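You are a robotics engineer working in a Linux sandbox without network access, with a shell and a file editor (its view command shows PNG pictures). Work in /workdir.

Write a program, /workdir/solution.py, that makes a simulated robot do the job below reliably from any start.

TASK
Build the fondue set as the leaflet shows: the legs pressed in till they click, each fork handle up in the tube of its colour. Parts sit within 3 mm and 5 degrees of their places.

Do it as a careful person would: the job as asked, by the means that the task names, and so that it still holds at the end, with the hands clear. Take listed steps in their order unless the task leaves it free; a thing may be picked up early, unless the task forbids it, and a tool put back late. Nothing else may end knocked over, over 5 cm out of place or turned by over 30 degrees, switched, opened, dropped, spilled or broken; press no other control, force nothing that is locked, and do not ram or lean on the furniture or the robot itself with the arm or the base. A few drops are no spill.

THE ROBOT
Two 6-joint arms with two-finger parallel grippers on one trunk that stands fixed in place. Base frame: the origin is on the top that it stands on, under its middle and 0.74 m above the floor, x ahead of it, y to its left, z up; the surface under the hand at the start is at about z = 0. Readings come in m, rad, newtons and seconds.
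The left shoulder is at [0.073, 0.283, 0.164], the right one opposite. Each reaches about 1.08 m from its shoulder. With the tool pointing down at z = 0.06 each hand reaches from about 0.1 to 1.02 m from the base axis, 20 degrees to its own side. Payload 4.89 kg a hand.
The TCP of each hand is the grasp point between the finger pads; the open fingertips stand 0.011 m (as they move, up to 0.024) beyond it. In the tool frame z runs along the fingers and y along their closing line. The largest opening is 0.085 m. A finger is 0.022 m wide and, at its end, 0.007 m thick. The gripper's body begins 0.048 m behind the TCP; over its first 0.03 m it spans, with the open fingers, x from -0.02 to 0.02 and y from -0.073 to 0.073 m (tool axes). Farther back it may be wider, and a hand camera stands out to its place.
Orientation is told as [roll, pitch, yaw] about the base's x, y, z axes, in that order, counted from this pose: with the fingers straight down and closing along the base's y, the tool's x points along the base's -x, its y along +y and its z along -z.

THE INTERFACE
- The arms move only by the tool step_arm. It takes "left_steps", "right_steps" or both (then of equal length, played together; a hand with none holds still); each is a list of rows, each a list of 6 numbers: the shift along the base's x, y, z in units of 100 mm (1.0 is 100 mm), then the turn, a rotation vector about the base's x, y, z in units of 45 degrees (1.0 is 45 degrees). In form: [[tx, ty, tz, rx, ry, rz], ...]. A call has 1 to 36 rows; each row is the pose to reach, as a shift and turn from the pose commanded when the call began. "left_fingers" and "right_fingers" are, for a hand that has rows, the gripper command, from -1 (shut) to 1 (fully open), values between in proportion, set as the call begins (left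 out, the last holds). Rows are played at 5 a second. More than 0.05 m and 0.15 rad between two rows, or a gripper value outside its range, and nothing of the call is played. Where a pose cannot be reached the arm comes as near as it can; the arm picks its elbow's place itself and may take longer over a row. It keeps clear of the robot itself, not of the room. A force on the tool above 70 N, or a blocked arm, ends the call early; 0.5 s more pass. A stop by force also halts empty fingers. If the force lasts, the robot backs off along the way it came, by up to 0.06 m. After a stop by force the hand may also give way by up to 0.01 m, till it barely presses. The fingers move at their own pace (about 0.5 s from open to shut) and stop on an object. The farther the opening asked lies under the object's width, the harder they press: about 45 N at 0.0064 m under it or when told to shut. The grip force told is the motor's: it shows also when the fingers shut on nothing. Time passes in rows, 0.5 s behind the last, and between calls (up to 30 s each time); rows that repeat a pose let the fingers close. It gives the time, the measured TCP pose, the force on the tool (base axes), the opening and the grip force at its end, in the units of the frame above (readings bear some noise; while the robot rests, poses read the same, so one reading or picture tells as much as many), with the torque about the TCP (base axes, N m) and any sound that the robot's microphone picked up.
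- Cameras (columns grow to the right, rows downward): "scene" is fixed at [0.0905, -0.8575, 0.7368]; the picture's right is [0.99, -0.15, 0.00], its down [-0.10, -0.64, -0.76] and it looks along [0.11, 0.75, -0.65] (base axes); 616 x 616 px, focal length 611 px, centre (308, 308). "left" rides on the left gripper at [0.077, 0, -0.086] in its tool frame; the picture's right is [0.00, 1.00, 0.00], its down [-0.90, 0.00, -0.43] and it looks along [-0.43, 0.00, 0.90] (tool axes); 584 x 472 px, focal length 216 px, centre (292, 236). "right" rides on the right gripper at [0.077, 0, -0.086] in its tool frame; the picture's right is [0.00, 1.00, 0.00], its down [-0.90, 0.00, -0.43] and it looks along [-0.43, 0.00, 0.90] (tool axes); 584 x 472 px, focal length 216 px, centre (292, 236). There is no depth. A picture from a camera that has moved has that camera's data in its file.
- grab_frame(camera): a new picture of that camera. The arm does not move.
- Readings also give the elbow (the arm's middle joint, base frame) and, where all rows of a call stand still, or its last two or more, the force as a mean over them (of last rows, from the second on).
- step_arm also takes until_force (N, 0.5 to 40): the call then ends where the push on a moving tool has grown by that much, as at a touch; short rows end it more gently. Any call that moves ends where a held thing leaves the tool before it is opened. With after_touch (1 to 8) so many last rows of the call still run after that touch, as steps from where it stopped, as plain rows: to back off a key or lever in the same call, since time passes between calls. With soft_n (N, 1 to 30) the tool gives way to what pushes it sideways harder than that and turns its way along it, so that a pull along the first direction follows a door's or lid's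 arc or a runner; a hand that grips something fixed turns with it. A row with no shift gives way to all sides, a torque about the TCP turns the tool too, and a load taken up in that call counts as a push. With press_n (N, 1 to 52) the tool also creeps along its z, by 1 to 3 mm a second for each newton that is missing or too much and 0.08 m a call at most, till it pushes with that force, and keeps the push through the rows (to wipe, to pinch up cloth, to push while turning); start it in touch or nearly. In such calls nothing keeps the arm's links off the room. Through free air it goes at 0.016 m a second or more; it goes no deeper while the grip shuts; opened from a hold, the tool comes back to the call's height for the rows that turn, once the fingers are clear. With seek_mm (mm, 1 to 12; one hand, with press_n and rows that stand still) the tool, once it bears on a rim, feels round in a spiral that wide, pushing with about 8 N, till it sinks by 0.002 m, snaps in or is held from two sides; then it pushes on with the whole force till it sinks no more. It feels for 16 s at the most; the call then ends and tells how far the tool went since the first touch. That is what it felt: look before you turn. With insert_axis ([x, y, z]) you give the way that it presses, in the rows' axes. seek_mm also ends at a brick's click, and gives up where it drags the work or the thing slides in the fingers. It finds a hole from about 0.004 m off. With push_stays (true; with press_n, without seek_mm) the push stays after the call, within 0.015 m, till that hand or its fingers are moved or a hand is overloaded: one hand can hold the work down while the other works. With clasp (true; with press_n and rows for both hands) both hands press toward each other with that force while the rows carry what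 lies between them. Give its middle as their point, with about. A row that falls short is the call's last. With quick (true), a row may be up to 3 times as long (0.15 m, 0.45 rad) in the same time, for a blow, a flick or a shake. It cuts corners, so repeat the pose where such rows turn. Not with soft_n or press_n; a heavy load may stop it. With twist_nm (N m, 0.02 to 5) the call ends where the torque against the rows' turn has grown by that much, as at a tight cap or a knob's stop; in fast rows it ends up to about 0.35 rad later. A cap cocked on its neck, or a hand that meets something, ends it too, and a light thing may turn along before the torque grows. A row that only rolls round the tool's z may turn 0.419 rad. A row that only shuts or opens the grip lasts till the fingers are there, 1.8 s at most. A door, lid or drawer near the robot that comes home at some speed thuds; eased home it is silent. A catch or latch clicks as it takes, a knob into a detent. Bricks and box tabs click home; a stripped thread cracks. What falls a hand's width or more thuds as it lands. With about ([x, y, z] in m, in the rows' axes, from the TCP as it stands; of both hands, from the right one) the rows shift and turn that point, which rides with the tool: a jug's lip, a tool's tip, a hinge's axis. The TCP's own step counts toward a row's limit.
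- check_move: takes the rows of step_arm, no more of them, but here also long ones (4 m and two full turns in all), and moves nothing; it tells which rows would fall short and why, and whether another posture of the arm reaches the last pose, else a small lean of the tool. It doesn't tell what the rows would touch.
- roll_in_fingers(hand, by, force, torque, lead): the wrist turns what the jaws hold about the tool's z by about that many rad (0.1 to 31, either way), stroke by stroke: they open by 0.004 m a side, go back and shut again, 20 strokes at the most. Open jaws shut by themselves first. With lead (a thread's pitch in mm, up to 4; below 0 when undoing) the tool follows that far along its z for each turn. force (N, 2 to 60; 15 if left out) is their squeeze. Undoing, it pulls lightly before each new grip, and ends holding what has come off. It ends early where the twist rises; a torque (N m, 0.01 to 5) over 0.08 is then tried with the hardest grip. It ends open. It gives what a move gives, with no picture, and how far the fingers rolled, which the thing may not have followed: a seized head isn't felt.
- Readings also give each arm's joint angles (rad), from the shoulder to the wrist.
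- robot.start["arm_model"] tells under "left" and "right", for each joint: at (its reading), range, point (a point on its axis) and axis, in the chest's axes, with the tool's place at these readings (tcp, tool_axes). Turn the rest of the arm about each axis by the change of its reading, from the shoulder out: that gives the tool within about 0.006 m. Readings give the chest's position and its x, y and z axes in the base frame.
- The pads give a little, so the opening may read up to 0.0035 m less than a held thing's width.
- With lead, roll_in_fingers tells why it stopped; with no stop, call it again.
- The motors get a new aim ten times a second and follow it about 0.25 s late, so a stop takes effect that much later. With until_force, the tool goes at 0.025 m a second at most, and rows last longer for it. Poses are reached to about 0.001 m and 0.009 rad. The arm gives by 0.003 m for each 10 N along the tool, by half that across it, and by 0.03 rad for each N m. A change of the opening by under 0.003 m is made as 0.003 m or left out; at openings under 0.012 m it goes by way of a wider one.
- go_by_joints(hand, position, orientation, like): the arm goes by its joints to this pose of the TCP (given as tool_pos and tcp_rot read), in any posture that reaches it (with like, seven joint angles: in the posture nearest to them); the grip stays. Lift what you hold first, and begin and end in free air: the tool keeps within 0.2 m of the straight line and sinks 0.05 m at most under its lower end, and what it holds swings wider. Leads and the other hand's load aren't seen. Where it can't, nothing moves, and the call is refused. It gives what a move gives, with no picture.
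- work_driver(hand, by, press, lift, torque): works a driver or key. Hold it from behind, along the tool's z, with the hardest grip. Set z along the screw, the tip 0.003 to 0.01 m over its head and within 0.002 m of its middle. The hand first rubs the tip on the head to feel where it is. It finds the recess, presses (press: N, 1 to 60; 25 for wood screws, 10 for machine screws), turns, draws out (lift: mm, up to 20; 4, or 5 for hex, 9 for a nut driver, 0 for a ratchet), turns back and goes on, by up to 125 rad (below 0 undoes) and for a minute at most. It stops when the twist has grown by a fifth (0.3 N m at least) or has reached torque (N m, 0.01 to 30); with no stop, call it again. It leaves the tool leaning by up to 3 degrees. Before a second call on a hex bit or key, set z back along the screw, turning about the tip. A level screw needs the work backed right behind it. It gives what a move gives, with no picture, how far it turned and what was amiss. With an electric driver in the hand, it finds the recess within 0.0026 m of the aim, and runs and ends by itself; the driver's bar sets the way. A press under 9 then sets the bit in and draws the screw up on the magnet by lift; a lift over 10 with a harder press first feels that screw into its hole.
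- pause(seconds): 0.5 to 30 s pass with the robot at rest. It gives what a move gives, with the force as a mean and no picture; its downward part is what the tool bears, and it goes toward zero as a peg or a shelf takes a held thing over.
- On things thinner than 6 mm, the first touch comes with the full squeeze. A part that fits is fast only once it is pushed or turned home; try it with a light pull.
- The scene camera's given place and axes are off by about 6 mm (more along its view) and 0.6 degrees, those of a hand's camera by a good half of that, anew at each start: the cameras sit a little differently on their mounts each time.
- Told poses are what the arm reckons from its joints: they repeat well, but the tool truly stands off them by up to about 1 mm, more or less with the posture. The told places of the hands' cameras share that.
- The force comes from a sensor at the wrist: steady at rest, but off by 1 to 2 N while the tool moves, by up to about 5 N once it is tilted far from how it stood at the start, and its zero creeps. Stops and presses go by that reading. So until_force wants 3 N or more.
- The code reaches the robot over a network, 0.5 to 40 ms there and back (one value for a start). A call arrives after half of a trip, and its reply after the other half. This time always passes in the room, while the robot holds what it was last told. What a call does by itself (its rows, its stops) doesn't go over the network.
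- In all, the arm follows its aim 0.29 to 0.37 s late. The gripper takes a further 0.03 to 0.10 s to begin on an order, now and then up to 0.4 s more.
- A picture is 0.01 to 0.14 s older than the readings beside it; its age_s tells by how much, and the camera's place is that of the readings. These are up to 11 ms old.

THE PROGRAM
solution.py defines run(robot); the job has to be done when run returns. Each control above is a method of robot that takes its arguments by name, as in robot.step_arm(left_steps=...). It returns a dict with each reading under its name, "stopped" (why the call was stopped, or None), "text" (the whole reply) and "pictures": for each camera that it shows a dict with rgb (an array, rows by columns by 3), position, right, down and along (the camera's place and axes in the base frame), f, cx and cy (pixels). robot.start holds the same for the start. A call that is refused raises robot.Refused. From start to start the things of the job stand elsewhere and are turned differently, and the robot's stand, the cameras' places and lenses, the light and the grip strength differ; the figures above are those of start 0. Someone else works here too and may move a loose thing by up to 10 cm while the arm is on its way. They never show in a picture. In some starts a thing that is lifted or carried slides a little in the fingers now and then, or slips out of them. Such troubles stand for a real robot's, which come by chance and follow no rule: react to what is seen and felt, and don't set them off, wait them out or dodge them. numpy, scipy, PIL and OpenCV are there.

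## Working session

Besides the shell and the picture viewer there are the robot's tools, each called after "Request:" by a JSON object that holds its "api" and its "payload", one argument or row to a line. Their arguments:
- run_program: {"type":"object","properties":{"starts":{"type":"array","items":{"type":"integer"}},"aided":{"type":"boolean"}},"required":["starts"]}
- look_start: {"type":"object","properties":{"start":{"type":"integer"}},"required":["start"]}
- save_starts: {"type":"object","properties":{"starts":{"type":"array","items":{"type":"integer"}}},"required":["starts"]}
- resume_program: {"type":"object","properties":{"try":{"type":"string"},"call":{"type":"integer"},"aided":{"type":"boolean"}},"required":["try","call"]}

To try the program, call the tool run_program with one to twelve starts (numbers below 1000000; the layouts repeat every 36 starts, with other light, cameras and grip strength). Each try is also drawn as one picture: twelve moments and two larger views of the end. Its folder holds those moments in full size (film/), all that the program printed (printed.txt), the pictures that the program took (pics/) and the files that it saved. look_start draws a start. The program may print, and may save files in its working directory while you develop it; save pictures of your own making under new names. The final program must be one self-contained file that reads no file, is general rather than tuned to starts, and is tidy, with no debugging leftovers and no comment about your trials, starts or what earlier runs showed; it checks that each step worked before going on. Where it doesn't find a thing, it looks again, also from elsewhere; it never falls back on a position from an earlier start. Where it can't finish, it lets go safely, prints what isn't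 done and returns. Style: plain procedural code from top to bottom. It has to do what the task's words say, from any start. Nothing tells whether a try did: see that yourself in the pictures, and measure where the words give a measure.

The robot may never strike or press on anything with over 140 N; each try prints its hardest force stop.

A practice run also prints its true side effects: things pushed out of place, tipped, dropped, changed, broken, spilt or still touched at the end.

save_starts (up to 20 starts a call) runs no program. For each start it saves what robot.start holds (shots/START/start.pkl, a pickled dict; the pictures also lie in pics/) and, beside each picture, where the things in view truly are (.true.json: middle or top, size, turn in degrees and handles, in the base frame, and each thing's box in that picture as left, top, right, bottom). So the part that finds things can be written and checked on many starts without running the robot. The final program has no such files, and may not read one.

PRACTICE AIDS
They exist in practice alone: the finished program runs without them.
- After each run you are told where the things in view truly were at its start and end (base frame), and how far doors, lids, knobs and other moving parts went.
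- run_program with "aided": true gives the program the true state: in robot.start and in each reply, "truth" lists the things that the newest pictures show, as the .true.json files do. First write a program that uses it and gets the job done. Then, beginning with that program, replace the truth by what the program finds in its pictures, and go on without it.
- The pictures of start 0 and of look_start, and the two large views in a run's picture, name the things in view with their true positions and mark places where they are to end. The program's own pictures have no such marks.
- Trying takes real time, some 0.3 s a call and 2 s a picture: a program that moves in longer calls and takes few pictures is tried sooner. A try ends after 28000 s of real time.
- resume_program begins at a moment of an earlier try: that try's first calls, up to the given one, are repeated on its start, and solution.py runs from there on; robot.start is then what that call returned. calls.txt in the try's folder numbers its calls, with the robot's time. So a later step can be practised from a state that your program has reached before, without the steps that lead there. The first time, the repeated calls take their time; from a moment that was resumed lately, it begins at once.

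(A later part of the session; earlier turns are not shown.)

```bash
cd /workdir && cat dev/src/10_geometry.py dev/src/15_parts.py dev/src/20_arm.py dev/src/30_plan.py dev/src/40_move.py
```

```text
"""Builds the fondue set: burner, legs, ring, pot and forks go onto the board in the leaflet's order.

Lengths are in metres, poses are 4 x 4 matrices in the base frame, and a part's own frame has its
origin in the middle of its underside.
"""
import cv2
import numpy as np
from scipy.ndimage import gaussian_filter1d, map_coordinates
from scipy.optimize import least_squares
from scipy.spatial.transform import Rotation

HANDS = ("left", "right")
OTHER = {"left": "right", "right": "left"}
DOWNWARD = np.diag([-1.0, 1.0, -1.0, 1.0])
FULL_GAP = 0.085

# What the program knows while it runs; start_up() fills it.
state = {}


# ---------------------------------------------------------------- poses

def shift(x=0.0, y=0.0, z=0.0):
    pose = np.eye(4)
    pose[:3, 3] = x, y, z
    return pose


def turn(axis, angle):
    i, j = {"x": (1, 2), "y": (2, 0), "z": (0, 1)}[axis]
    pose = np.eye(4)
    pose[i, i] = pose[j, j] = np.cos(angle)
    pose[j, i], pose[i, j] = np.sin(angle), -np.sin(angle)
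    return pose


def flat_pose(x, y, yaw=0.0, z=0.0):
    return shift(x, y, z) @ turn("z", yaw)


def small_pose(values):
    """The pose for a shift and a rotation vector, given as six numbers."""
    pose = shift(*values[:3])
    pose[:3, :3] = Rotation.from_rotvec(values[3:6]).as_matrix()
    return pose


def raised(pose, height):
    return shift(z=height) @ pose


def inverse(pose):
    return np.linalg.inv(pose)


def apply(pose, points):
    return np.asarray(points) @ pose[:3, :3].T + pose[:3, 3]


def yaw_of(pose):
    return np.arctan2(pose[1, 0], pose[0, 0])


def lean_of(pose):
    return np.arccos(np.clip(pose[2, 2], -1, 1))


def lying(pose):
    return lean_of(pose) > 0.7


def upside_down(pose):
    return lean_of(pose) > 2.4


def apart(a, b):
    """The level distance between two poses."""
    return np.linalg.norm(a[:2, 3] - b[:2, 3])


def turn_between(a, b):
    return Rotation.from_matrix(b[:3, :3] @ a[:3, :3].T).as_rotvec()


def grid(low, high, step):
    """Level shifts that fill the rectangle between two corners."""
    xs, ys = (np.arange(low[k], high[k] + step / 2, step) for k in (0, 1))
    return np.stack(np.meshgrid(xs, ys, [0.0]), -1).reshape(-1, 3)


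def unit(vectors):
    return vectors / (np.linalg.norm(vectors, axis=-1, keepdims=True) + 1e-12)


def wrapped(angle, period=2 * np.pi):
    return (angle + period / 2) % period - period / 2


# ---------------------------------------------------------------- the parts

# Outer radius and height of each kind of part.
SIZE = {"cup": (0.028, 0.024), "tin": (0.0235, 0.032), "crown": (0.028, 0.017), "leg": (0.007, 0.098),
        "ring": (0.076, 0.010), "pot": (0.067, 0.070), "fork": (0.0065, 0.185)}
# Height of the middle of each kind's thickest part.
BULK = {"cup": 0.012, "tin": 0.016, "crown": 0.008, "leg": 0.044, "ring": 0.005, "pot": 0.035, "fork": 0.148}
BOARD_HALF, BOARD_TOP = (0.1248, 0.0923), 0.0163
THIRDS = np.radians([90, 210, 330])
SOCKETS = 0.066 * np.stack([np.cos(THIRDS), np.sin(THIRDS)], -1)
SOCKET_RADIUS, SOCKET_TOP = 0.0114, 0.0355
COLLAR_RADIUS, COLLAR_TOP = 0.033, 0.0234
TUBES = {"red": (-0.105, -0.072), "green": (-0.105, 0.072), "blue": (0.105, -0.072), "yellow": (0.105, 0.072)}
TUBE_RADIUS, TUBE_TOP = 0.0082, 0.0713
RING_INNER = 0.056
RACK_RADIUS, RACK_TOP, RACK_FLOOR = 0.037, 0.032, 0.008
LEAFLET_TOP, LEAFLET_SLOPE = 0.28, 0.3
LEGS = ("first leg", "second leg", "third leg")
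FORKS = tuple(colour + " fork" for colour in TUBES)
RODS = LEGS + FORKS
DRUMS = ("cup", "tin", "crown")
PARTS = ("pot", "ring", "tin", "crown", "cup", *FORKS, *LEGS)

# Height of each part's underside when it is in its place.
SEAT = {"cup": 0.016, "tin": 0.020, "crown": 0.040, "leg": 0.016, "ring": 0.104, "pot": 0.102, "fork": 0.016}


def kind_of(name):
    return name.split()[-1]


def blocks_of(name, pose):
    """Upright blocks (x, y, yaw, half length, half width, rounding, top) that enclose a thing."""
    kind, yaw = kind_of(name), yaw_of(pose)

    def block(spot, length, width, rounding, top):
        return [*apply(pose, [*spot, 0.0])[:2], yaw, length, width, rounding, pose[2, 3] + top]

    if kind == "board":
        return ([block((0, 0), *BOARD_HALF, 0, BOARD_TOP), block((0, 0), 0, 0, COLLAR_RADIUS, COLLAR_TOP)]
                + [block(spot, 0, 0, SOCKET_RADIUS, SOCKET_TOP) for spot in SOCKETS]
                + [block(spot, 0, 0, TUBE_RADIUS, TUBE_TOP) for spot in TUBES.values()])
    if kind == "rack":
        return [block((0, 0), 0, 0, RACK_RADIUS, RACK_TOP - RACK_FLOOR)]
    if kind == "leaflet":
        return [block((0.15 + LEAFLET_SLOPE * top, 0), 0.15, 1.0, 0, top) for top in np.linspace(0.04, LEAFLET_TOP, 5)]
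    radius, height = SIZE[kind]
    if lying(pose):
        middle = apply(pose, [0, 0, height / 2])
        length, rise = height / 2 * np.sin(lean_of(pose)), height / 2 * abs(pose[2, 2])
        return [[*middle[:2], np.arctan2(pose[1, 2], pose[0, 2]), length, 0, radius, middle[2] + rise + radius]]
    handles = [block((0, 0), 0.088, 0.018, 0, 0.062)] if kind == "pot" else []
    return [block((0, 0), 0, 0, radius, height)] + handles


def balls_of(kind):
    """Balls (x, y, z, radius) that fill a part, in its own frame."""
    radius, height = SIZE[kind]
    if kind in ("leg", "fork"):
        return np.array([[0, 0, z, radius] for z in np.arange(radius, height, 0.015)])
    size = min(height / 2, radius) + 0.004
    balls = [[(radius - size + 0.004) * np.cos(a), (radius - size + 0.004) * np.sin(a), height / 2, size]
             for a in np.linspace(0, 2 * np.pi, 24 if kind == "ring" else 8, endpoint=False)]
    return np.array(balls + ([[x, 0, 0.055, 0.02] for x in (-0.075, 0.075)] if kind == "pot" else []))


# ---------------------------------------------------------------- the arms' shape

# A posture is (swing of the first joint, forward reach of the wrist, height of the TCP, pitch of
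# the wrist, fifth joint, sixth joint). The left arm is the mirror image of the right one.
SHOULDER_HEIGHT, UPPER_ARM, FOREARM = 0.164, 0.425, 0.392
SIDE_OFFSET, WRIST_LINK, WRIST_TO_TCP = 0.134, 0.100, 0.242
UP = np.array([0.0, 0.0, 1.0])
TRUNK = np.array([[0.0, 0.0, 0.025, 0.052], [0.0, 0.0, 0.07, 0.045], [0.04, 0.0, 0.09, 0.035], [-0.12, 0.0, 0.97, 0.17]]
                 + [[-0.01 - 0.012 * k, 0.0, 0.11 + 0.05 * k, max(0.033, 0.004 * k)] for k in range(19)])


def mirror_of(hand):
    return np.array([1.0, -1.0 if hand == "left" else 1.0, 1.0])


def dot(a, b):
    return (a * b).sum(-1)


def swing_axes(swing):
    zero = np.zeros_like(swing)
    return np.stack([np.cos(swing), np.sin(swing), zero], -1), np.stack([-np.sin(swing), np.cos(swing), zero], -1)


def postures_of(hand, poses):
    """The postures that give these tool poses; NaN where the wrist would be too near the base."""
    poses, mirror = np.reshape(poses, (-1, 4, 4)), mirror_of(hand)
    tool_x, tool_z = poses[:, :3, 0] * mirror, poses[:, :3, 2] * mirror
    wrist = (poses[:, :3, 3] - state["base"][hand]) * mirror - WRIST_TO_TCP * tool_z
    radius = np.hypot(wrist[:, 0], wrist[:, 1])
    radius = np.where(radius > SIDE_OFFSET + 0.015, radius, np.nan)
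    swing = wrapped(np.arctan2(wrist[:, 1], wrist[:, 0]) - np.arcsin(SIDE_OFFSET / radius))
    ahead, side = swing_axes(swing)
    pitch = np.arctan2(-dot(tool_z, ahead), -tool_z[:, 2])
    link = np.cos(pitch)[:, None] * ahead - np.sin(pitch)[:, None] * UP
    sixth = np.arctan2(-dot(tool_x, np.cross(tool_z, link)), -dot(tool_x, link))
    fifth = np.arccos(np.clip(dot(tool_z, side), -1, 1))
    return np.stack([swing, np.sqrt(radius ** 2 - SIDE_OFFSET ** 2), poses[:, 2, 3], pitch, fifth, sixth], -1)


def skeleton(hand, postures):
    """Tool poses, points and axes along the arm, and whether the joints allow each posture."""
    swing, reach, height, pitch, fifth, sixth = np.reshape(postures, (-1, 6)).T[:, :, None]
    ahead, side = swing_axes(swing[:, 0])
    link = np.cos(pitch) * ahead - np.sin(pitch) * UP
    tool_z = -np.sin(fifth) * (np.sin(pitch) * ahead + np.cos(pitch) * UP) + np.cos(fifth) * side
    tool_x = -np.cos(sixth) * link - np.sin(sixth) * np.cross(tool_z, link)
    wrist = reach * ahead + (height - WRIST_TO_TCP * tool_z[:, 2:]) * UP
    forearm_end = wrist - WRIST_LINK * link
    forward, rise = dot(forearm_end, ahead), forearm_end[:, 2] - SHOULDER_HEIGHT
    bend = np.arccos(np.clip((forward ** 2 + rise ** 2 - UPPER_ARM ** 2 - FOREARM ** 2) / (2 * UPPER_ARM * FOREARM), -1, 1))
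    lift = np.arctan2(forward, rise) - np.arctan2(FOREARM * np.sin(bend), UPPER_ARM + FOREARM * np.cos(bend))
    elbow = UPPER_ARM * (np.sin(lift)[:, None] * ahead + np.cos(lift)[:, None] * UP) + SHOULDER_HEIGHT * UP
    allowed = ((abs(swing[:, 0]) < 2.85) & (lift > -1.5) & (bend > 0.3) & (bend < 2.78)
               & (lift + bend - pitch[:, 0] > -1.0) & (abs(fifth[:, 0] - np.pi / 2) < 1.1) & (abs(sixth[:, 0]) < 2.9))
    mirror, base = mirror_of(hand), state["base"][hand]
    tool_x, tool_z, side = tool_x * mirror, tool_z * mirror, side * mirror
    wrist = wrist * mirror + base + SIDE_OFFSET * side
    poses = np.tile(np.eye(4), (len(wrist), 1, 1))
    poses[:, :3] = np.stack([tool_x, np.cross(tool_z, tool_x), tool_z, wrist + WRIST_TO_TCP * tool_z], -1)
    return {"poses": poses, "allowed": allowed, "side": side, "link": link * mirror, "wrist": wrist,
            "shoulder": np.tile(base + SHOULDER_HEIGHT * UP, (len(wrist), 1)), "elbow": elbow * mirror + base,
            "forearm_end": forearm_end * mirror + base}


def fingertip_reach(gap):
    """How far the fingertips stand beyond the TCP at this opening."""
    return 0.011 + 0.05715 * (np.cos(np.arcsin(gap / 0.1143 - 0.1045)) - 0.769)


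def hand_balls(gap):
    """The gripper and its camera as balls (x, y, z, radius) in the tool frame."""
    tip, half = fingertip_reach(gap), gap / 2
    balls = [[0.0, 0.0, -0.078, 0.03], [0.0, 0.0, -0.11, 0.042], [0.045, 0.0, -0.115, 0.025],
             [0.081, -0.009, -0.097, 0.026], [0.081, 0.009, -0.097, 0.026]]
    for sign in (-1, 1):
        balls += [[x, sign * (half + 0.0035), tip - back, 0.005] for x in (-0.007, 0.007) for back in (0.005, 0.018)]
        balls += [[0.0, sign * (half + 0.008), tip - 0.037, 0.013], [0.0, sign * (half + 0.014), tip - 0.054, 0.017],
                  [0.0, sign * (0.04 + 0.3 * half), -0.066, 0.021]]
    return np.array(balls)


def ball_row(start, end, count, radius):
    centres = start[:, None] + (end - start)[:, None] * np.linspace(0, 1, count)[None, :, None]
    return np.concatenate([centres, np.full(centres.shape[:2] + (1,), radius)], -1)


def balls_at(poses, balls):
    centres = np.einsum("nij,bj->nbi", poses[:, :3, :3], balls[:, :3]) + poses[:, None, :3, 3]
    return np.concatenate([centres, np.tile(balls[None, :, 3:], (len(poses), 1, 1))], -1)


def arm_balls(arm, gap):
    """Balls round the arm's near part, its forearm, and its wrist and hand, for each posture."""
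    shoulder, elbow, side, end, wrist = arm["shoulder"], arm["elbow"], arm["side"], arm["forearm_end"], arm["wrist"]
    tool_z = arm["poses"][:, :3, 2]
    near = [ball_row(shoulder - 0.15 * UP, shoulder - 0.15 * UP, 1, 0.078),
            ball_row(shoulder - 0.1 * UP, shoulder + 0.015 * UP, 4, 0.063),
            ball_row(shoulder + 0.05 * side, shoulder + 0.162 * side, 5, 0.064),
            ball_row(shoulder + 0.138 * side, elbow + 0.138 * side, 11, 0.052)]
    middle = [ball_row(elbow + 0.16 * side, elbow, 4, 0.064), ball_row(elbow, end, 9, 0.046)]
    far = [ball_row(end - 0.015 * side, end + 0.13 * side, 5, 0.044),
           ball_row(wrist - 0.125 * arm["link"], wrist, 4, 0.044),
           ball_row(wrist - 0.025 * tool_z, wrist + 0.09 * tool_z, 4, 0.044), balls_at(arm["poses"], hand_balls(gap))]
    return [np.concatenate(rows, 1) for rows in (near, middle, far)]


def shoulder_balls(arm):
    """The shoulder's housing and the root of the upper arm sweep low over the table, so they get a wide berth there."""
    shoulder, side = arm["shoulder"], arm["side"]
    return np.concatenate([ball_row(shoulder + 0.05 * side, shoulder + 0.15 * side, 5, 0.085),
                           ball_row(shoulder + 0.14 * side, 0.7 * shoulder + 0.3 * arm["elbow"] + 0.14 * side, 5, 0.087)[:, 1:]], 1)


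def ball_gaps(balls, others):
    """For each posture, the least distance between two sets of balls."""
    balls, others = balls.astype(np.float32), others.astype(np.float32)
    cross = balls[..., :3] @ np.swapaxes(others[..., :3], -1, -2)
    squares = dot(balls[..., :3], balls[..., :3])[..., :, None] + dot(others[..., :3], others[..., :3])[..., None, :]
    return (np.sqrt(np.maximum(squares - 2 * cross, 0)) - balls[..., :, None, 3] - others[..., None, :, 3]).min((-1, -2))


def block_gaps(balls, blocks):
    """The least distance to upright blocks (x, y, yaw, half length, half width, rounding, top)."""
    balls = balls.astype(np.float32)
    x, y, yaw, length, width, rounding, top = np.transpose(blocks).astype(np.float32)
    dx, dy = balls[..., 0, None] - x, balls[..., 1, None] - y
    along = np.maximum(abs(dx * np.cos(yaw) + dy * np.sin(yaw)) - length, 0)
    across = np.maximum(abs(dy * np.cos(yaw) - dx * np.sin(yaw)) - width, 0)
    level = np.maximum(np.sqrt(along ** 2 + across ** 2) - rounding, 0)
    return (np.sqrt((level ** 2 + np.maximum(balls[..., 2, None] - top, 0) ** 2).min(-1)) - balls[..., 3]).min(-1)


# ---------------------------------------------------------------- clearance and routes

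CRUISING_HEIGHT = 0.24


def table_blocks(without=()):
    blocks = [block for name, pose in state["where"].items() if name not in without for block in blocks_of(name, pose)]
    return np.array(blocks + [[0, 0, 0, 2, 2, 0, 0]])


def posture_now(hand):
    return postures_of(hand, state["aim"][hand])[0]


def body_of(hand, posture):
    return np.concatenate(arm_balls(skeleton(hand, posture), FULL_GAP), 1)[0]


def clearance(hand, postures, gap, load=None, touching=(), other=None):
    """The room left round the arm in each posture: for the arm as a whole, and for the hand among the things.

    load is (name, its pose in the tool frame). touching names the things that hand and load may touch.
    other is the other arm's posture; without it only that arm's base counts.
    """
    arm = skeleton(hand, np.nan_to_num(postures))
    near, middle, far = arm_balls(arm, gap)
    carried = (load[0],) if load else ()
    among_things = block_gaps(far, table_blocks(carried + tuple(touching)))
    if load:
        load_balls = balls_at(arm["poses"] @ load[1], balls_of(kind_of(load[0])))
        far = np.concatenate([far, load_balls], 1)
        if not touching:
            among_things = np.minimum(among_things, block_gaps(load_balls, table_blocks(carried)))
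    others = body_of(OTHER[hand], posture_now(OTHER[hand]) if other is None else other)
    whole = np.concatenate([near, middle, far], 1)
    room = np.min([block_gaps(np.concatenate([shoulder_balls(arm), near[:, 10:], middle], 1), table_blocks(carried)) - 0.002,
                   ball_gaps(far, near) - 0.008, ball_gaps(far[:, 13:], middle) - 0.008,
                   ball_gaps(whole, TRUNK) - 0.008, ball_gaps(whole, others[:5] if other is None else others) - 0.02], 0)
    return np.where(arm["allowed"] & np.isfinite(postures).all(-1).reshape(-1), room, -1.0), among_things


def between(corners):
    """Postures along straight pieces through these postures, finely spaced."""
    pieces = []
    for a, b in zip(corners, corners[1:]):
        change = abs(b - a)
        way = np.linalg.norm([change[0] * (max(a[1], b[1]) + 0.15), change[1], change[2]]) + 0.25 * change[3:5].sum()
        pieces.append(np.linspace(a, b, int(max(way / 0.021, change[[0, 3, 4, 5]].sum() / 0.13)) + 2)[1:])
    return np.concatenate([[corners[0]]] + pieces)


def find_route(hand, start, goal, gap, load=None, other=None):
    """Postures from start to goal, as low as the things on the table allow; None if there is no way."""
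    (low, high), top = free_swing(hand), max(start[2], goal[2])
    if load is None and abs(goal - start)[:2].max() > 0.06:
        top = max(top, CRUISING_HEIGHT)
    if not low <= goal[0] <= high:
        return None
    for height in top + np.array([0.0, 0.04, 0.09, 0.15, 0.22, 0.3]):
        for limits in ((0.0, 1.0), (0.3, 0.72), (0.3, 0.4)):
            aloft = np.array([start, goal])
            aloft[:, 1], aloft[:, 2] = np.clip(aloft[:, 1], *limits), height
            route = between([start, *aloft, goal])
            room, among_things = clearance(hand, route, gap, load, other=other)
            if room[1:].min() >= min(0, max(room[0], -0.03)) - 1e-4 and among_things.min() >= min(0.02, *among_things[[0, -1]]) - 0.001:
                return route
    return None


def free_swing(hand, margin=0.0):
    """The range that the first joint can turn through before the shoulder meets something, less a margin where there is room."""
    now = posture_now(hand)[0]
    if not state["where"]:
        return now - 0.002, now + 0.002
    swings = np.append(np.arange(-2.84, 2.85, 0.02), now)
    postures = np.array([[swing, 0.5, 0.4, 0, np.pi / 2, 0] for swing in swings])
    gaps = block_gaps(shoulder_balls(skeleton(hand, postures)), table_blocks(state["held"]))
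    blocked = swings[(gaps < min(0.002, gaps[-1] - 0.0002)) & (abs(swings - now) > 0.02)]
    low, high = max([-2.85, *blocked[blocked < now]]), min([2.85, *blocked[blocked > now]])
    margin = min(margin, (high - low) / 2)
    return low + margin, high - margin


def waiting_postures(hand):
    """Raised postures in which an arm can wait, the handiest first."""
    now = posture_now(hand)
    swings = np.unique(np.clip(np.radians(np.arange(-150, 151, 15)), *free_swing(hand, 0.12)))
    postures = np.array([[swing, reach, height, 0, np.pi / 2, np.clip(now[5], -1.5, 1.5)]
                         for swing in swings for reach, height in ((0.36, 0.36), (0.52, 0.42), (0.22, 0.5), (0.2, 0.64))])
    return postures[np.argsort(abs(postures[:, 0] + 0.5) + 0.3 * abs(postures[:, 0] - now[0]) + 3 * postures[:, 2])]


def plan_trip(hand, stops):
    """Plans a visit to each stop in turn; a stop is (poses, finger gap, load), reached at its first pose.

    Gives the route on which the other arm makes room (None if it needn't) and the route to the first stop.
    """
    other, start = OTHER[hand], posture_now(hand)
    routes, swept = [], []
    for poses, gap, load in stops:
        work = postures_of(hand, poses)
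        route = find_route(hand, routes[-1][-1] if routes else start, work[0], gap, load) if np.isfinite(work).all() else None
        if route is None:
            return None
        routes.append(route)
        arm = skeleton(hand, np.concatenate([route[2::2], work]))
        balls = arm_balls(arm, gap) + ([balls_at(arm["poses"] @ load[1], balls_of(kind_of(load[0])))] if load else [])
        swept.append(np.concatenate(balls, 1).reshape(-1, 4))
    swept, route = np.concatenate(swept), routes[0]

    def room_beside(posture):
        return ball_gaps(body_of(other, posture)[5:], swept)

    if room_beside(posture_now(other)) > 0.06:
        return None, route
    waiting = waiting_postures(other)
    waiting = waiting[clearance(other, waiting, FULL_GAP)[0] > 0]
    rooms = np.minimum([room_beside(posture) for posture in waiting], 0.08)
    for k in np.argsort(-rooms, kind="stable")[:6]:
        if rooms[k] > max(0.02, room_beside(posture_now(other)) + 0.005):
            aside = find_route(other, posture_now(other), waiting[k], FULL_GAP, other=start)
            if aside is not None:
                return aside, route
    return (None, route) if room_beside(posture_now(other)) > 0.02 else None


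# ---------------------------------------------------------------- moving

def tool_pose(hand):
    reading = state["reading"]
    pose = shift(*reading[hand + "_tool_pos"])
    pose[:3, :3] = Rotation.from_euler("xyz", reading[hand + "_tcp_rot"]).as_matrix()
    return pose @ DOWNWARD


def gap_of(hand):
    return state["reading"][hand + "_finger_gap"]


def rows_for(hand, poses):
    start = state["aim"][hand]
    return [[float(v) for v in (*(pose[:3, 3] - start[:3, 3]) * 10, *turn_between(start, pose) / (np.pi / 4))]
            for pose in poses]


def blend(a, b, share):
    pose = shift(*(a[:3, 3] + share * (b[:3, 3] - a[:3, 3])))
    pose[:3, :3] = Rotation.from_rotvec(share * turn_between(a, b)).as_matrix() @ a[:3, :3]
    return pose


def play(hand, poses, gap=None, **options):
    """One step_arm call through these poses; tells whether the hand got to the last one."""
    options[hand + "_steps"] = rows_for(hand, poses)
    if gap is not None:
        options[hand + "_fingers"] = float(np.clip(2 * gap / FULL_GAP - 1, -1, 1))
    try:
        reply = state["reading"] = state["robot"].step_arm(**options)
    except state["robot"].Refused:
        return False
    state["clicks"] += sum("snap" in line or "click" in line for line in reply["text"].splitlines() if line.startswith("heard"))
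    measured = tool_pose(hand)
    arrived = (not reply["stopped"] and np.linalg.norm(measured[:3, 3] - poses[-1][:3, 3]) < 0.004
               and np.linalg.norm(turn_between(measured, poses[-1])) < 0.05)
    state["aim"][hand] = blend(poses[-1], measured, 0.4) if arrived and "press_n" not in options else measured
    return arrived


def straight(hand, goal, step=0.03, rest=0, **options):
    """Moves the tool along a straight line, by at most step in each row."""
    start = state["aim"][hand]
    count = max(np.linalg.norm(goal[:3, 3] - start[:3, 3]) / step, np.linalg.norm(turn_between(start, goal)) / 0.1, 1)
    count = min(int(np.ceil(count)), 36 - rest)
    return play(hand, [blend(start, goal, k / count) for k in range(1, count + 1)] + [goal] * rest, **options)


def follow(hand, route, gap=None):
    """Moves the arm along a route of postures and lets it come to rest."""
    poses = list(skeleton(hand, route)["poses"])
    rows, last = [], state["aim"][hand]
    for pose, following in zip(poses, poses[1:]):
        if np.linalg.norm(following[:3, 3] - last[:3, 3]) > 0.044 or np.linalg.norm(turn_between(last, following)) > 0.135:
            rows.append(pose)
            last = pose
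    rows += [poses[-1]] * 2
    calls = -(-len(rows) // 21)
    return all(play(hand, [rows[k] for k in chunk], gap) for chunk in np.array_split(np.arange(len(rows)), calls))


def take_trip(hand, trip, gap=None):
    if trip is None or (trip[0] is not None and not follow(OTHER[hand], trip[0])):
        return False
    return follow(hand, trip[1], gap)


def travel(hand, poses, gap=None, load=None):
    """Takes the hand to the first of these poses, after the other arm has made room for all of them."""
    return take_trip(hand, plan_trip(hand, [(poses, gap_of(hand) if load else FULL_GAP, load)]), gap)


def set_fingers(hand, gap):
    play(hand, [state["aim"][hand]] * 4, gap)
```

```bash
cd /workdir && cat dev/src/60_grasp.py dev/src/70_survey.py
```

```text
# ---------------------------------------------------------------- choosing a grasp

# For each kind: the width between the pads, the opening on the way in, the height of the fingertips over the
# part's underside, the level distance of the grasp from its axis, and the lifts at pick-up and over its place.
GRIP = {"cup": (0.056, 0.070, 0.0115, 0.0, 0.08, 0.075), "tin": (0.047, 0.064, 0.023, 0.0, 0.08, 0.07),
        "crown": (0.056, 0.070, 0.003, 0.0, 0.08, 0.06), "leg": (0.014, 0.034, 0.058, 0.0, 0.07, 0.06),
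        "ring": (0.021, 0.040, 0.0015, 0.066, 0.10, 0.04), "pot": (0.005, 0.030, 0.040, 0.0648, 0.09, 0.04),
        "fork": (0.013, 0.042, 0.150, 0.0, 0.07, 0.075)}
TOUCHING = {"tin": ("cup",), "crown": ("tin", "cup"), "pot": ("ring",)}
TILTS = np.radians([0, 12, -12, 24, -24, 36, -36])
CAMERA_PLACE = np.array([0.077, 0.0, -0.086, 1.0])


def tool_on(kind, yaw, tilt):
    """The tool's pose in the frame of an upright part that it grips, heading this way and tilted about its closing line."""
    width, _, tips, offset = GRIP[kind][:4]
    height = tips + fingertip_reach(width) * np.cos(tilt)
    if kind not in ("leg", "fork", "pot"):
        height += 0.011 * abs(np.sin(tilt))
    return turn("z", yaw) @ shift(0, offset, height) @ turn("y", tilt) @ DOWNWARD


def grasps_on(kind):
    """All the grasps worth trying on an upright part, each with a cost."""
    grasps = []
    for tilt in TILTS:
        if abs(tilt) > 0.45 and kind in ("crown", "ring") or abs(tilt) > 0.3 and kind == "ring":
            continue
        # The pot's wall has 32 flats; gripped between two of them, it would turn as the pads close.
        for yaw in np.radians(np.arange(0, 360, 11.25 if kind == "pot" else 15)):
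            if kind == "pot" and abs(np.cos(yaw)) < 0.45:
                continue
            grasp = tool_on(kind, yaw, tilt)
            if kind in ("ring", "pot"):
                grasps.append((shift(*(-2 * grasp[:2, 3])) @ grasp, 6 * abs(tilt)))
            grasps.append((grasp, 6 * abs(tilt)))
    return grasps


def side_grasps(kind, stays_lying):
    """Grasps on a lying rod, with the lowest corners of the pads just under its axis, each with a cost.

    To stand the rod up, the tool comes in on a slant from the rod's top end.
    """
    corner, grasps = shift(0.011, 0, -fingertip_reach(GRIP[kind][0])), []
    for along in BULK[kind] + np.arange(-0.025, 0.036, 0.01):
        for angle in np.radians([90, 75] if stays_lying else np.arange(30, 63, 8)):
            grasp = shift(0.005, 0, along) @ turn("y", -angle) @ DOWNWARD @ corner
            cost = 3 * abs(angle - (1.6 if stays_lying else 0.8)) + 20 * abs(along - BULK[kind] - 0.015)
            if stays_lying:
                grasps.append((grasp @ turn("z", np.pi), cost + 1))
            if stays_lying or along > 0.045:
                grasps.append((grasp, cost))
    return grasps


def tumbled_grasps(kind, pose, target):
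    """Grasps on a drum that is on its side or upside down, each with a cost; slanting ones give it a quarter turn."""
    middle = np.pi / 4 if abs(lean_of(pose) - lean_of(target)) > 0.8 else 0.0 if upside_down(pose) else np.pi / 2
    near_tips = shift(z=0.008 - fingertip_reach(GRIP[kind][0]))
    grasps = [(shift(z=0.017 if middle == np.pi / 4 else 0.012) @ turn("y", -middle - change) @ DOWNWARD @ near_tips @ turn("z", roll), 3 * abs(change))
              for change in np.radians([0, 10, -10]) for roll in (0, np.pi)]
    if not upside_down(pose):
        return grasps
    return [(spin @ shift(z=SIZE[kind][1]) @ turn("x", np.pi) @ grasp, cost) for spin in same_looking(kind)[::2] for grasp, cost in grasps]


def same_looking(kind):
    """The turns about its axis that leave a part as it was."""
    count = {"ring": 3, "pot": 2}.get(kind, 24)
    return [turn("z", 2 * np.pi * k / count) for k in range(count)]


def pose_costs(hand, poses, lift, gap, load, touching):
    """How awkward it is to come down to each of these tool poses; infinite where it can't be done."""
    low, high = free_swing(hand)
    cost = np.zeros(len(poses))
    for height in (0.0, lift):
        postures = postures_of(hand, raised(poses, height))
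        room, among_things = clearance(hand, postures, gap, load, touching)
        cost += 40 * np.maximum(0.025 - room, 0) + 60 * np.maximum(0.012 - among_things, 0)
        cost += 0.1 * np.nan_to_num(postures[:, 5]) ** 2 / 2 + 4 * np.maximum(np.nan_to_num(postures[:, 1]) - 0.65, 0)
        cost += 10 * np.maximum(0.2 - np.nan_to_num(postures[:, 1]), 0)
        cost[(room < 0) | (among_things < 0) | ~((postures[:, 0] > low) & (postures[:, 0] < high))] = np.inf
    return cost


def best_release(hand, name, in_tool, target):
    """The tool poses that put a held part at the target, as (cost, pose), the best first."""
    kind = kind_of(name)
    poses = np.array([target @ alike @ inverse(in_tool) for alike in same_looking(kind)[:1 if name in RODS and lying(target) else None]])
    costs = pose_costs(hand, poses, GRIP[kind][5], GRIP[kind][1], (name, in_tool), TOUCHING.get(kind, ()) + (name,))
    return [(costs[k], poses[k]) for k in np.argsort(costs) if np.isfinite(costs[k])]


def view_costs(name, hand, tools):
    """Extra costs of tool poses at a part: for a hidden foot, a lean that the pads don't take out, and a grasp tried before."""
    pose, costs = state["where"][name], 8 * abs(tools[:, 2, 1])
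    if name not in state["fallen"]:
        sight = ball_row(tools[:, :3] @ CAMERA_PLACE, raised(pose, 0.035)[None, :3, 3], 14, 0.005)[:, :-3]
        costs += 2.0 * (block_gaps(sight, table_blocks((name,))) < 0) + 40 * abs(tools[:, :2, 0] @ pose[:2, 2])
    for tried_hand, tried in state["tried"][name]:
        near = np.exp(-np.linalg.norm(tools[:, :2, 3] - tried[:2, 3], axis=1) / 0.015) if lying(pose) else 1.0
        costs += 1.5 * near * np.maximum(tools[:, :3, 0] @ tried[:3, 0], 0) ** 2 * (1 + (hand == tried_hand))
    return costs


def opening_for(name):
    """The fingers' opening on the way in; beside a lying rod there may be little room."""
    return 0.022 if name in RODS and lying(state["where"][name]) else GRIP[kind_of(name)][1]


def choose_grasp(name, target):
    """The hand, the grasp (in the part's frame) and the trip with which the part can be taken to the target."""
    kind, where = kind_of(name), stance(name, state["where"][name])
    width, _, _, _, lift, over = GRIP[kind]
    if not lying(where):
        grasps = grasps_on(kind)
    else:
        grasps = side_grasps(kind, lying(target)) if name in RODS else tumbled_grasps(kind, where, target)
    picks, shortlist, touching = np.array([where @ grasp for grasp, _ in grasps]), [], TOUCHING.get(kind, ()) + (name,)
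    for hand in HANDS:
        costs = pose_costs(hand, picks, lift, opening_for(name), None, touching) + view_costs(name, hand, picks)
        costs += [extra + 5 * (hand not in state["calibrated"]) for _, extra in grasps]
        options, releases = [], {}
        for k in np.argsort(costs)[:np.isfinite(costs).sum()]:
            if len(options) > 8 and costs[k] > min(option[0] for option in options):
                break
            grasp = grasps[k][0]
            key = k if kind in ("ring", "pot") or lying(where) else round(grasp[2, 0], 3)
            if key not in releases:
                releases[key] = best_release(hand, name, inverse(grasp), target)
            options += [(costs[k] + cost, hand, grasp, pose) for cost, pose in releases[key][:1]]
        shortlist += sorted(options, key=lambda option: option[0])[:12:2]
    for _, hand, grasp, release in sorted(shortlist, key=lambda option: option[0]):
        pick = where @ grasp
        trip = plan_trip(hand, [([raised(pick, lift), pick], FULL_GAP, None),
                                ([raised(release, over), release], width, (name, inverse(grasp)))])
        if trip is not None:
            return hand, grasp, trip
    return None


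def resting_pose(kind, quarters):
    """How a part rests on the table when it is tipped over by this many quarter turns."""
    radius, height = SIZE[kind]
    return shift(z=radius if quarters == 1 else height / 2) @ turn("y", quarters * np.pi / 2) @ shift(z=-height / 2)


def has_way_on(name, spot):
    """Whether the part could be taken on from this spot: to its place or, if it has tumbled, a quarter turn nearer to upright."""
    origin, state["where"][name] = state["where"][name], spot
    righted = shift(*spot[:2, 3]) @ resting_pose(kind_of(name), int(upside_down(spot)))
    choice = choose_grasp(name, righted if name not in RODS and lying(spot) else target_of(name))
    state["where"][name] = origin
    return choice is not None


def choose_stopover(name):
    """A clear spot on the table from which an awkwardly placed part can go on, and the grasp to get it there."""
    kind, origin = kind_of(name), state["where"][name]
    quarters = lying(origin) * (1 + upside_down(origin))
    for rest in [1] if name in RODS else sorted({max(quarters - 1, 0), quarters}):
        spots = np.array([flat_pose(x, y, yaw) @ resting_pose(kind, rest)
                          for x, y, _ in grid((0.18, -0.42), (0.46, 0.42), 0.07) for yaw in np.radians(np.arange(0, 360, 45))])
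        rooms = block_gaps(balls_at(spots, balls_of(kind)), table_blocks((name,))[:-1])
        merits = np.minimum(rooms, 0.08) - 0.04 * np.linalg.norm(spots[:, :3, 3] - origin[:3, 3], axis=1) - 0.1 * abs(spots[:, 0, 3] - 0.32)
        merits += 0.02 * np.random.default_rng(len(state["tried"][name])).random(len(spots))
        for k in [k for k in np.argsort(-merits) if rooms[k] > 0.03][:30]:
            choice = choose_grasp(name, spots[k])
            if choice and has_way_on(name, spots[k]):
                return choice, spots[k]
    return None, None


# ---------------------------------------------------------------- looking round

def vantage(hand, swing, reach, height, sixth):
    """A tool pose to look from, raised as far as the things under it ask."""
    swing = np.clip(swing, *free_swing(hand, 0.15))
    postures = np.array([[swing, reach, height + rise, 0, np.pi / 2, sixth] for rise in np.arange(0, 0.25, 0.03)])
    return skeleton(hand, postures[np.argmax(clearance(hand, postures, FULL_GAP)[1] > 0.025)])["poses"]


def look_round(hand, swing, reach, heights):
    """Up to three views from one spot, with the wrist turned between them."""
    views = []
    for sixth, height in zip(np.sign(posture_now(hand)[5] + 1e-9) * np.array([2.0, 0.0, -2.0]), heights):
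        if travel(hand, vantage(hand, swing, reach, height, sixth), FULL_GAP):
            views.append(look(hand))
    return views


def look_closely(hand, spot, rise=0.0):
    """Views of a spot on the table from close by."""
    swing, reach = postures_of(hand, shift(*spot[:2]) @ DOWNWARD)[0, :2]
    return look_round(hand, swing, np.clip(reach, 0.24, 0.7), np.array([0.13, 0.2, 0.13]) + rise) if np.isfinite(swing) else []


def note_landed(name, pose):
    """Notes where a part has come to rest: upright on the table or in its rack, or else as fallen."""
    forget(name)
    rack, level = state["where"].get(name + "'s rack"), lean_of(pose) < 0.1
    if level and rack is not None and apart(rack, pose) < 0.008:
        pose = flat_pose(*pose[:2, 3], 0, RACK_FLOOR)
    elif level and name not in RODS and apply(pose, [0, 0, SIZE[name][1]])[2] < SIZE[name][1] + 0.004:
        pose = flat_pose(*pose[:2, 3], yaw_of(pose))
    else:
        state["fallen"].add(name)
    state["where"][name] = pose
    push_back_leaflet(blocks_of(name, pose))


def trace_fallen(name, views):
    """Looks closely, where an arm can, at the places where a part that has slipped may lie, and notes it where it is found."""
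    least = max(LEAST_RATING[kind_of(name)], 0.35)
    for score, guess in find_fallen(name, views)[:3]:
        if score < 0.6 * least:
            return
        spot, pose = apply(guess, [0, 0, BULK[kind_of(name)]]), guess
        for hand in sorted(HANDS, key=lambda hand: abs(np.linalg.norm(spot - state["base"][hand]) - 0.45)):
            close = look_closely(hand, spot)
            if len(close) > 1:
                score, pose = settle_fallen(name, close, guess)
                break
        if score > least:
            return note_landed(name, pose)
        state["missed"][name].append(guess)


def draw_back():
    """Raises both hands, with the arms drawn in."""
    for hand in HANDS:
        now = posture_now(hand)
        travel(hand, vantage(hand, np.clip(now[0], -0.8, 0.7), 0.3, 0.36, now[5]), FULL_GAP)


def survey(wanted):
    """Looks for the board and the loose parts, from more spots till the wanted ones are found."""
    views, state["lost"] = [], False
    draw_back()
    for swing, reach, height in ((None, 0.3, 0.36), (0.0, 0.45, 0.33), (0.6, 0.28, 0.28), (-0.5, 0.28, 0.28)):
        for hand in HANDS:
            views += look_round(hand, posture_now(hand)[0] if swing is None else swing, reach, [height] * 3)
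        for name in find_things(views) if views else []:
            if name in wanted and kind_of(name) in state["slipped"]:
                trace_fallen(name, views)
        if all(name in state["where"] for name in wanted):
            break


def calibrate(hand):
    """Learns how the camera sits on the hand, from views of the board; tells whether that worked."""
    board = state["where"]["board"]
    for rise in (0.0, 0.08):
        views = [without_parts(view) for view in look_closely(hand, board[:3, 3], rise)]
        if len(views) >= 2:
            pose = fit(views, OUTLINES["board"], board, [0.005, 0.005, 0, 0, 0, 0.03], reaches=(10, 8, 6, 4, 3, 2, 1.5, 1.5), mount_slack=0.003)
            if rating(views, "board", pose, np.zeros((1, 3))) > 0.4:
                set_board(pose)
                state["calibrated"].add(hand)
                return True
            state["mount"][hand] = np.eye(4)
    return False


def calibrate_hands():
    """Calibrates the cameras that still need it, as far as the arms can swing over the board."""
    for hand in HANDS:
        low, high = free_swing(hand)
        in_reach = low - 0.3 < postures_of(hand, state["where"]["board"] @ DOWNWARD)[0, 0] < high + 0.3
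        if hand not in state["calibrated"] and in_reach and not calibrate(hand):
            survey(PARTS)
            calibrate(hand)
```

```bash
cd /workdir && cat dev/src/80_work.py dev/src/90_run.py
```

```text
# ---------------------------------------------------------------- taking a part and putting it in its place

# The height over its seat at which a part is still clear of what takes it.
ENTRY = {"cup": 0.012, "tin": 0.024, "crown": 0.016, "leg": 0.024, "ring": 0.014, "pot": 0.016, "fork": 0.060}
DOWN = [0, 0, -1]
# A fork stands on so small a foot that it often tips against its tube's rim when it is let go.
FORK_PLACINGS = 20


def place_of(name):
    """A part's place in the board's frame."""
    kind = kind_of(name)
    spot = SOCKETS[LEGS.index(name)] if kind == "leg" else TUBES[name.split()[0]] if kind == "fork" else (0, 0)
    return shift(*spot, SEAT[kind])


def target_of(name):
    """Where to put a part; tin and crown go halfway toward the part that takes them."""
    holder = state["aboard"].get({"tin": "cup", "crown": "tin"}.get(name), np.eye(4))
    return state["where"]["board"] @ shift(*holder[:2, 3] / 2) @ place_of(name)


def note_aboard(name, pose):
    state["where"][name], state["aboard"][name] = pose, inverse(state["where"]["board"]) @ pose
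    state["fallen"].discard(name)


def holding(name, hand):
    return abs(gap_of(hand) - GRIP[kind_of(name)][0]) < 0.0035


def rise(hand, height, **options):
    return straight(hand, raised(state["aim"][hand], height), **options)


def let_go(name, hand):
    set_fingers(hand, GRIP[kind_of(name)][1])
    state["held"] = ()
    rise(hand, 0.07, step=0.02, rest=1)


def lose(name, hand):
    """Opens the hand, takes it up and notes that a part which isn't on the board has to be looked for."""
    if state["held"]:
        state["slipped"][kind_of(name)] = state["aim"][hand]
    let_go(name, hand)
    if name not in state["aboard"]:
        forget(name)
        state["lost"] = True


def between_pads(in_tool):
    """A rod's pose in the tool frame once the pads have pressed it flat between them."""
    axis = in_tool[:3, 2]
    pose = small_pose([0, 0, 0, *np.cross(axis, unit(axis * [1, 0, 1]))]) @ shift(*-in_tool[:3, 3]) @ in_tool
    return shift(in_tool[0, 3], 0, in_tool[2, 3]) @ pose


def grip(name, hand, grasp, view):
    """Takes hold of the part that the hand is above and sets it upright; gives its pose in the tool frame, or None."""
    kind, where = kind_of(name), state["where"]
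    planned, pose = stance(name, where[name]), locate(name, [view], where[name], any_turn=True)
    if pose is None:
        state["missed"][name].append(where[name])
        state["lost"] = True
        return forget(name)
    where[name] = pose
    if np.linalg.norm(turn_between(stance(name, pose), planned)) > 0.15:
        return None
    pick = stance(name, pose) @ grasp
    straight(hand, raised(pick, GRIP[kind][4] - 0.01), gap=opening_for(name))
    arrived = straight(hand, pick, step=0.005, rest=2, until_force=8)
    if not arrived and name in state["fallen"] and tool_pose(hand)[2, 3] < pick[2, 3] + 0.003:
        arrived = rise(hand, 0.001, rest=2)
    seen = locate(name, [view, look(hand)], pose)
    if seen is None or np.linalg.norm((stance(name, seen) @ grasp - pick)[:2, 3]) > 0.005:
        state["missed"][name].append(pose)
        return lose(name, hand)
    where[name] = seen
    if not arrived:
        return let_go(name, hand)
    set_fingers(hand, 0.0)
    if not holding(name, hand):
        return lose(name, hand)
    view, tool, outline = look(hand), tool_pose(hand), "round pot" if name == "pot" else full_outline(name, seen)
    pose = tool @ between_pads(inverse(tool) @ seen) if name in RODS else locate(name, [view], seen, 0.006)
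    if pose is None:
        return lose(name, hand)
    state["held outline"] = as_seen(view, OUTLINES[outline if lying(pose) else "held " + outline], pose) if name in RODS else OUTLINES[outline]
    in_tool, state["held"] = inverse(tool) @ pose, (name,)
    where[name] = pose if name in state["fallen"] else stance(name, pose)
    if name in RODS:
        straight(hand, where[name] @ inverse(in_tool), step=0.002, rest=2)
    return in_tool


def lift_out(name, hand):
    """Lifts the gripped part; tells whether it came free and is still in the hand."""
    kind, pick = kind_of(name), state["aim"][hand]
    free = name not in RODS or straight(hand, raised(pick, 0.03), step=0.004, until_force=6)
    if not free and holding(name, hand) and name in LEGS and name in state["aboard"]:
        state["done"].add(name)
    if free:
        straight(hand, raised(pick, GRIP[kind][4]), step=0.015, rest=1)
    if not holding(name, hand):
        return lose(name, hand)
    if free and in_rack(name):
        free = agreement(look(hand), OUTLINES[kind + " hole"], state["where"][name], 0.4 * NEARBY)[0].max() > 0.3
    if not free:
        straight(hand, pick, step=0.004, until_force=6)
        if name not in state["fallen"]:
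            return let_go(name, hand)
        state["missed"][name].append(state["where"][name])
        return lose(name, hand)
    state["aboard"].pop(name, None)
    return True


def carry(name, hand, in_tool, target):
    """Takes the held part to above the target; gives how it is turned against the target, or None."""
    for _, release in best_release(hand, name, in_tool, target)[:12:3]:
        if holding(name, hand) and travel(hand, [raised(release, GRIP[kind_of(name)][5]), release], load=(name, in_tool)):
            return inverse(target) @ release @ in_tool
    return None


def lower(name, hand, release):
    """Lowers the held part onto its seat, feeling round if it lands on a rim; tells whether it got there."""
    low_enough = release[2, 3] + 0.35 * ENTRY[kind_of(name)]
    straight(hand, raised(release, -0.016), step=0.002, until_force=5)
    if holding(name, hand) and tool_pose(hand)[2, 3] > low_enough:
        play(hand, [state["aim"][hand]] * 2, press_n=8, seek_mm=4, insert_axis=DOWN)
        rise(hand, 0.002)
        straight(hand, shift(*state["aim"][hand][:2, 3] - release[:2, 3], -0.016) @ release, step=0.002, until_force=5)
    return tool_pose(hand)[2, 3] < low_enough and holding(name, hand)


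def set_down(name, hand, in_tool, spot):
    """Sets the held part down at this spot, or else where the hand is; it will have to be looked at again."""
    spin = carry(name, hand, in_tool, spot)
    if spin is None and holding(name, hand):
        rise(hand, -0.4, step=0.01, until_force=5)
    arrived = spin is not None and lower(name, hand, spot @ spin @ inverse(in_tool))
    lose(name, hand)
    if arrived:
        note_landed(name, spot)


def put(name, hand, in_tool):
    """Brings the held part onto its seat and keeps hold of it; tells whether that worked. If not, it is put back."""
    kind = kind_of(name)
    for _ in range(3):
        spin = carry(name, hand, in_tool, target_of(name))
        if spin is None:
            break
        for _ in range(2):
            view, tool = look(hand), tool_pose(hand)
            in_tool = held_pose(name, view, tool, in_tool)
            in_place = locate_board(view, (name, tool @ in_tool))
            release = target_of(name) @ spin @ inverse(in_tool)
            if not in_place or not straight(hand, raised(release, ENTRY[kind]), step=0.005, rest=1, until_force=6):
                break
        else:
            if lower(name, hand, release):
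                return True
        if not holding(name, hand):
            if in_place:
                note_aboard(name, target_of(name))
            break
        rise(hand, max(raised(release, GRIP[kind][5])[2, 3] - state["aim"][hand][2, 3], 0.01), step=0.01)
        if not in_place:
            score, board = find_board([masked(look(hand), [part_shape(name, tool_pose(hand) @ in_tool)])])
            if score < LEAST_RATING["board"]:
                break
            set_board(board)
    set_down(name, hand, in_tool, stance(name, state["where"][name]))
    return False


def press_home(name, hand, clicks):
    """Presses a leg into its socket with the shut fingers on its point; tells whether it clicked."""
    if state["clicks"] == clicks:
        set_fingers(hand, 0.024)
        tool = state["aim"][hand].copy()
        clear = 0.005 + 0.011 * np.sin(lean_of(tool))
        tool[:3, 3] = apply(target_of(name), [0, 0, SIZE["leg"][1] + clear]) - fingertip_reach(0.0) * tool[:3, 2]
        straight(hand, tool, step=0.015)
        set_fingers(hand, 0.0)
        rise(hand, -clear - 0.006, step=0.002, until_force=6)
    for force in (20, 35, 50):
        if state["clicks"] == clicks:
            play(hand, [state["aim"][hand]] * 3, press_n=force, insert_axis=DOWN)
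    rise(hand, 0.0001)
    return state["clicks"] > clicks


def check_place(name, view):
    """Looks whether a part on the board stands in its place, and notes where it is."""
    pose = locate(name, [view], state["where"][name], any_turn=True) if locate_board(view) else None
    if pose is None:
        return False
    note_aboard(name, pose)
    on_board, middle = state["aboard"][name], shift(z=SIZE[kind_of(name)][1] / 2)
    askew = abs(wrapped(yaw_of(on_board), PERIOD[name])) if name in PERIOD else 0.0
    # A fork that won't stay upright may rest against its tube's rim.
    limit = 0.0025 if name not in FORKS else 0.002 if state["placings"].count(name) < FORK_PLACINGS else 0.007
    return apart(on_board @ middle, place_of(name) @ middle) < limit and askew < 0.05


def install(name, hand, grasp, stopover):
    """One attempt at a part, with the hand above it; tells whether the part is in its place now."""
    view = look(hand)
    if name in state["aboard"] and name not in LEGS and check_place(name, view):
        return True
    state["tried"][name].append((hand, state["aim"][hand]))
    in_tool, clicks = grip(name, hand, grasp, view), state["clicks"]
    in_tube = name in FORKS and name in state["aboard"]
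    if in_tool is None or not (in_tube or lift_out(name, hand)):
        return False
    if stopover is not None:
        set_down(name, hand, in_tool, stopover)
        return False
    if not (in_tube or put(name, hand, in_tool)):
        return False
    note_aboard(name, target_of(name))
    state["placings"].append(name)
    if name in FORKS:
        state["tried"][name].clear()
    # The fingers can't press a leg from a steep slant; it is gripped anew for that.
    clicked = name in LEGS and (state["clicks"] > clicks or -state["aim"][hand][2, 2] > 0.78) and press_home(name, hand, clicks)
    let_go(name, hand)
    return clicked if name in LEGS else check_place(name, look(hand))


# ---------------------------------------------------------------- the job

STAGES = (("cup",), ("tin",), ("crown",), LEGS, ("ring",), ("pot",), FORKS)


def start_up(robot):
    state.clear()
    state.update(robot=robot, reading=robot.start, where={}, aboard={}, done=set(), slipped={}, fallen=set(), lost=False, held=(), clicks=0, placings=[],
                 tried={name: [] for name in PARTS}, missed={name: [] for name in PARTS},
                 mount={hand: np.eye(4) for hand in HANDS}, calibrated=set(),
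                 base={hand: np.array(robot.start["arm_model"][hand]["point"][0]) * [1, 1, 0] for hand in HANDS})
    state["aim"] = {hand: tool_pose(hand) for hand in HANDS}


def still_to_do(names):
    """The parts that aren't in place; those that will stand in a shoulder's way come last."""
    def room(name):
        return min(apart(target_of(name), shift(*base)) for base in state["base"].values())
    return sorted((name for name in names if name not in state["done"]), key=room, reverse=True)


def attempt(names):
    """Makes one attempt at the first of these parts that is in sight and in reach; tells whether there was one."""
    for name in names:
        if name not in state["where"]:
            continue
        tumbled = name not in RODS and lying(state["where"][name])
        choice, stopover = None if tumbled else choose_grasp(name, target_of(name)), None
        if not choice and name not in state["aboard"] and (name not in RODS or lying(state["where"][name])):
            choice, stopover = choose_stopover(name)
        if choice:
            hand, grasp, trip = choice
            if not take_trip(hand, trip, FULL_GAP):
                state["tried"][name].append((hand, stance(name, state["where"][name]) @ grasp))
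                draw_back()
            elif install(name, hand, grasp, stopover):
                state["done"].add(name)
            return True
    return False


def do_stage(names):
    """Puts these parts in place, in any order; tells whether that worked."""
    calibrate_hands()
    idle = 0
    for _ in range(6 + sum(FORK_PLACINGS + 4 if name in FORKS else 6 for name in names)):
        if not still_to_do(names) or idle > 2:
            break
        if idle or state["lost"]:
            survey(names)
        idle = 0 if attempt(still_to_do(names)) else idle + 1
    return not still_to_do(names)


def build():
    survey(PARTS)
    if "board" not in state["where"]:
        return
    if not all(do_stage(names) for names in STAGES):
        return
    for _ in range(3):
        # A last look at the parts that later moves could have disturbed, till none needs touching.
        placings = len(state["placings"])
        state["done"] -= {"pot", *FORKS}
        if not do_stage(("pot", *FORKS)) or len(state["placings"]) == placings:
            return


def run(robot):
    start_up(robot)
    build()
    draw_back()
    left_over = [name for names in STAGES for name in names if name not in state["done"]]
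    print("Not done, these parts are not in place: " + ", ".join(left_over) if left_over else "The fondue set is built.")
```

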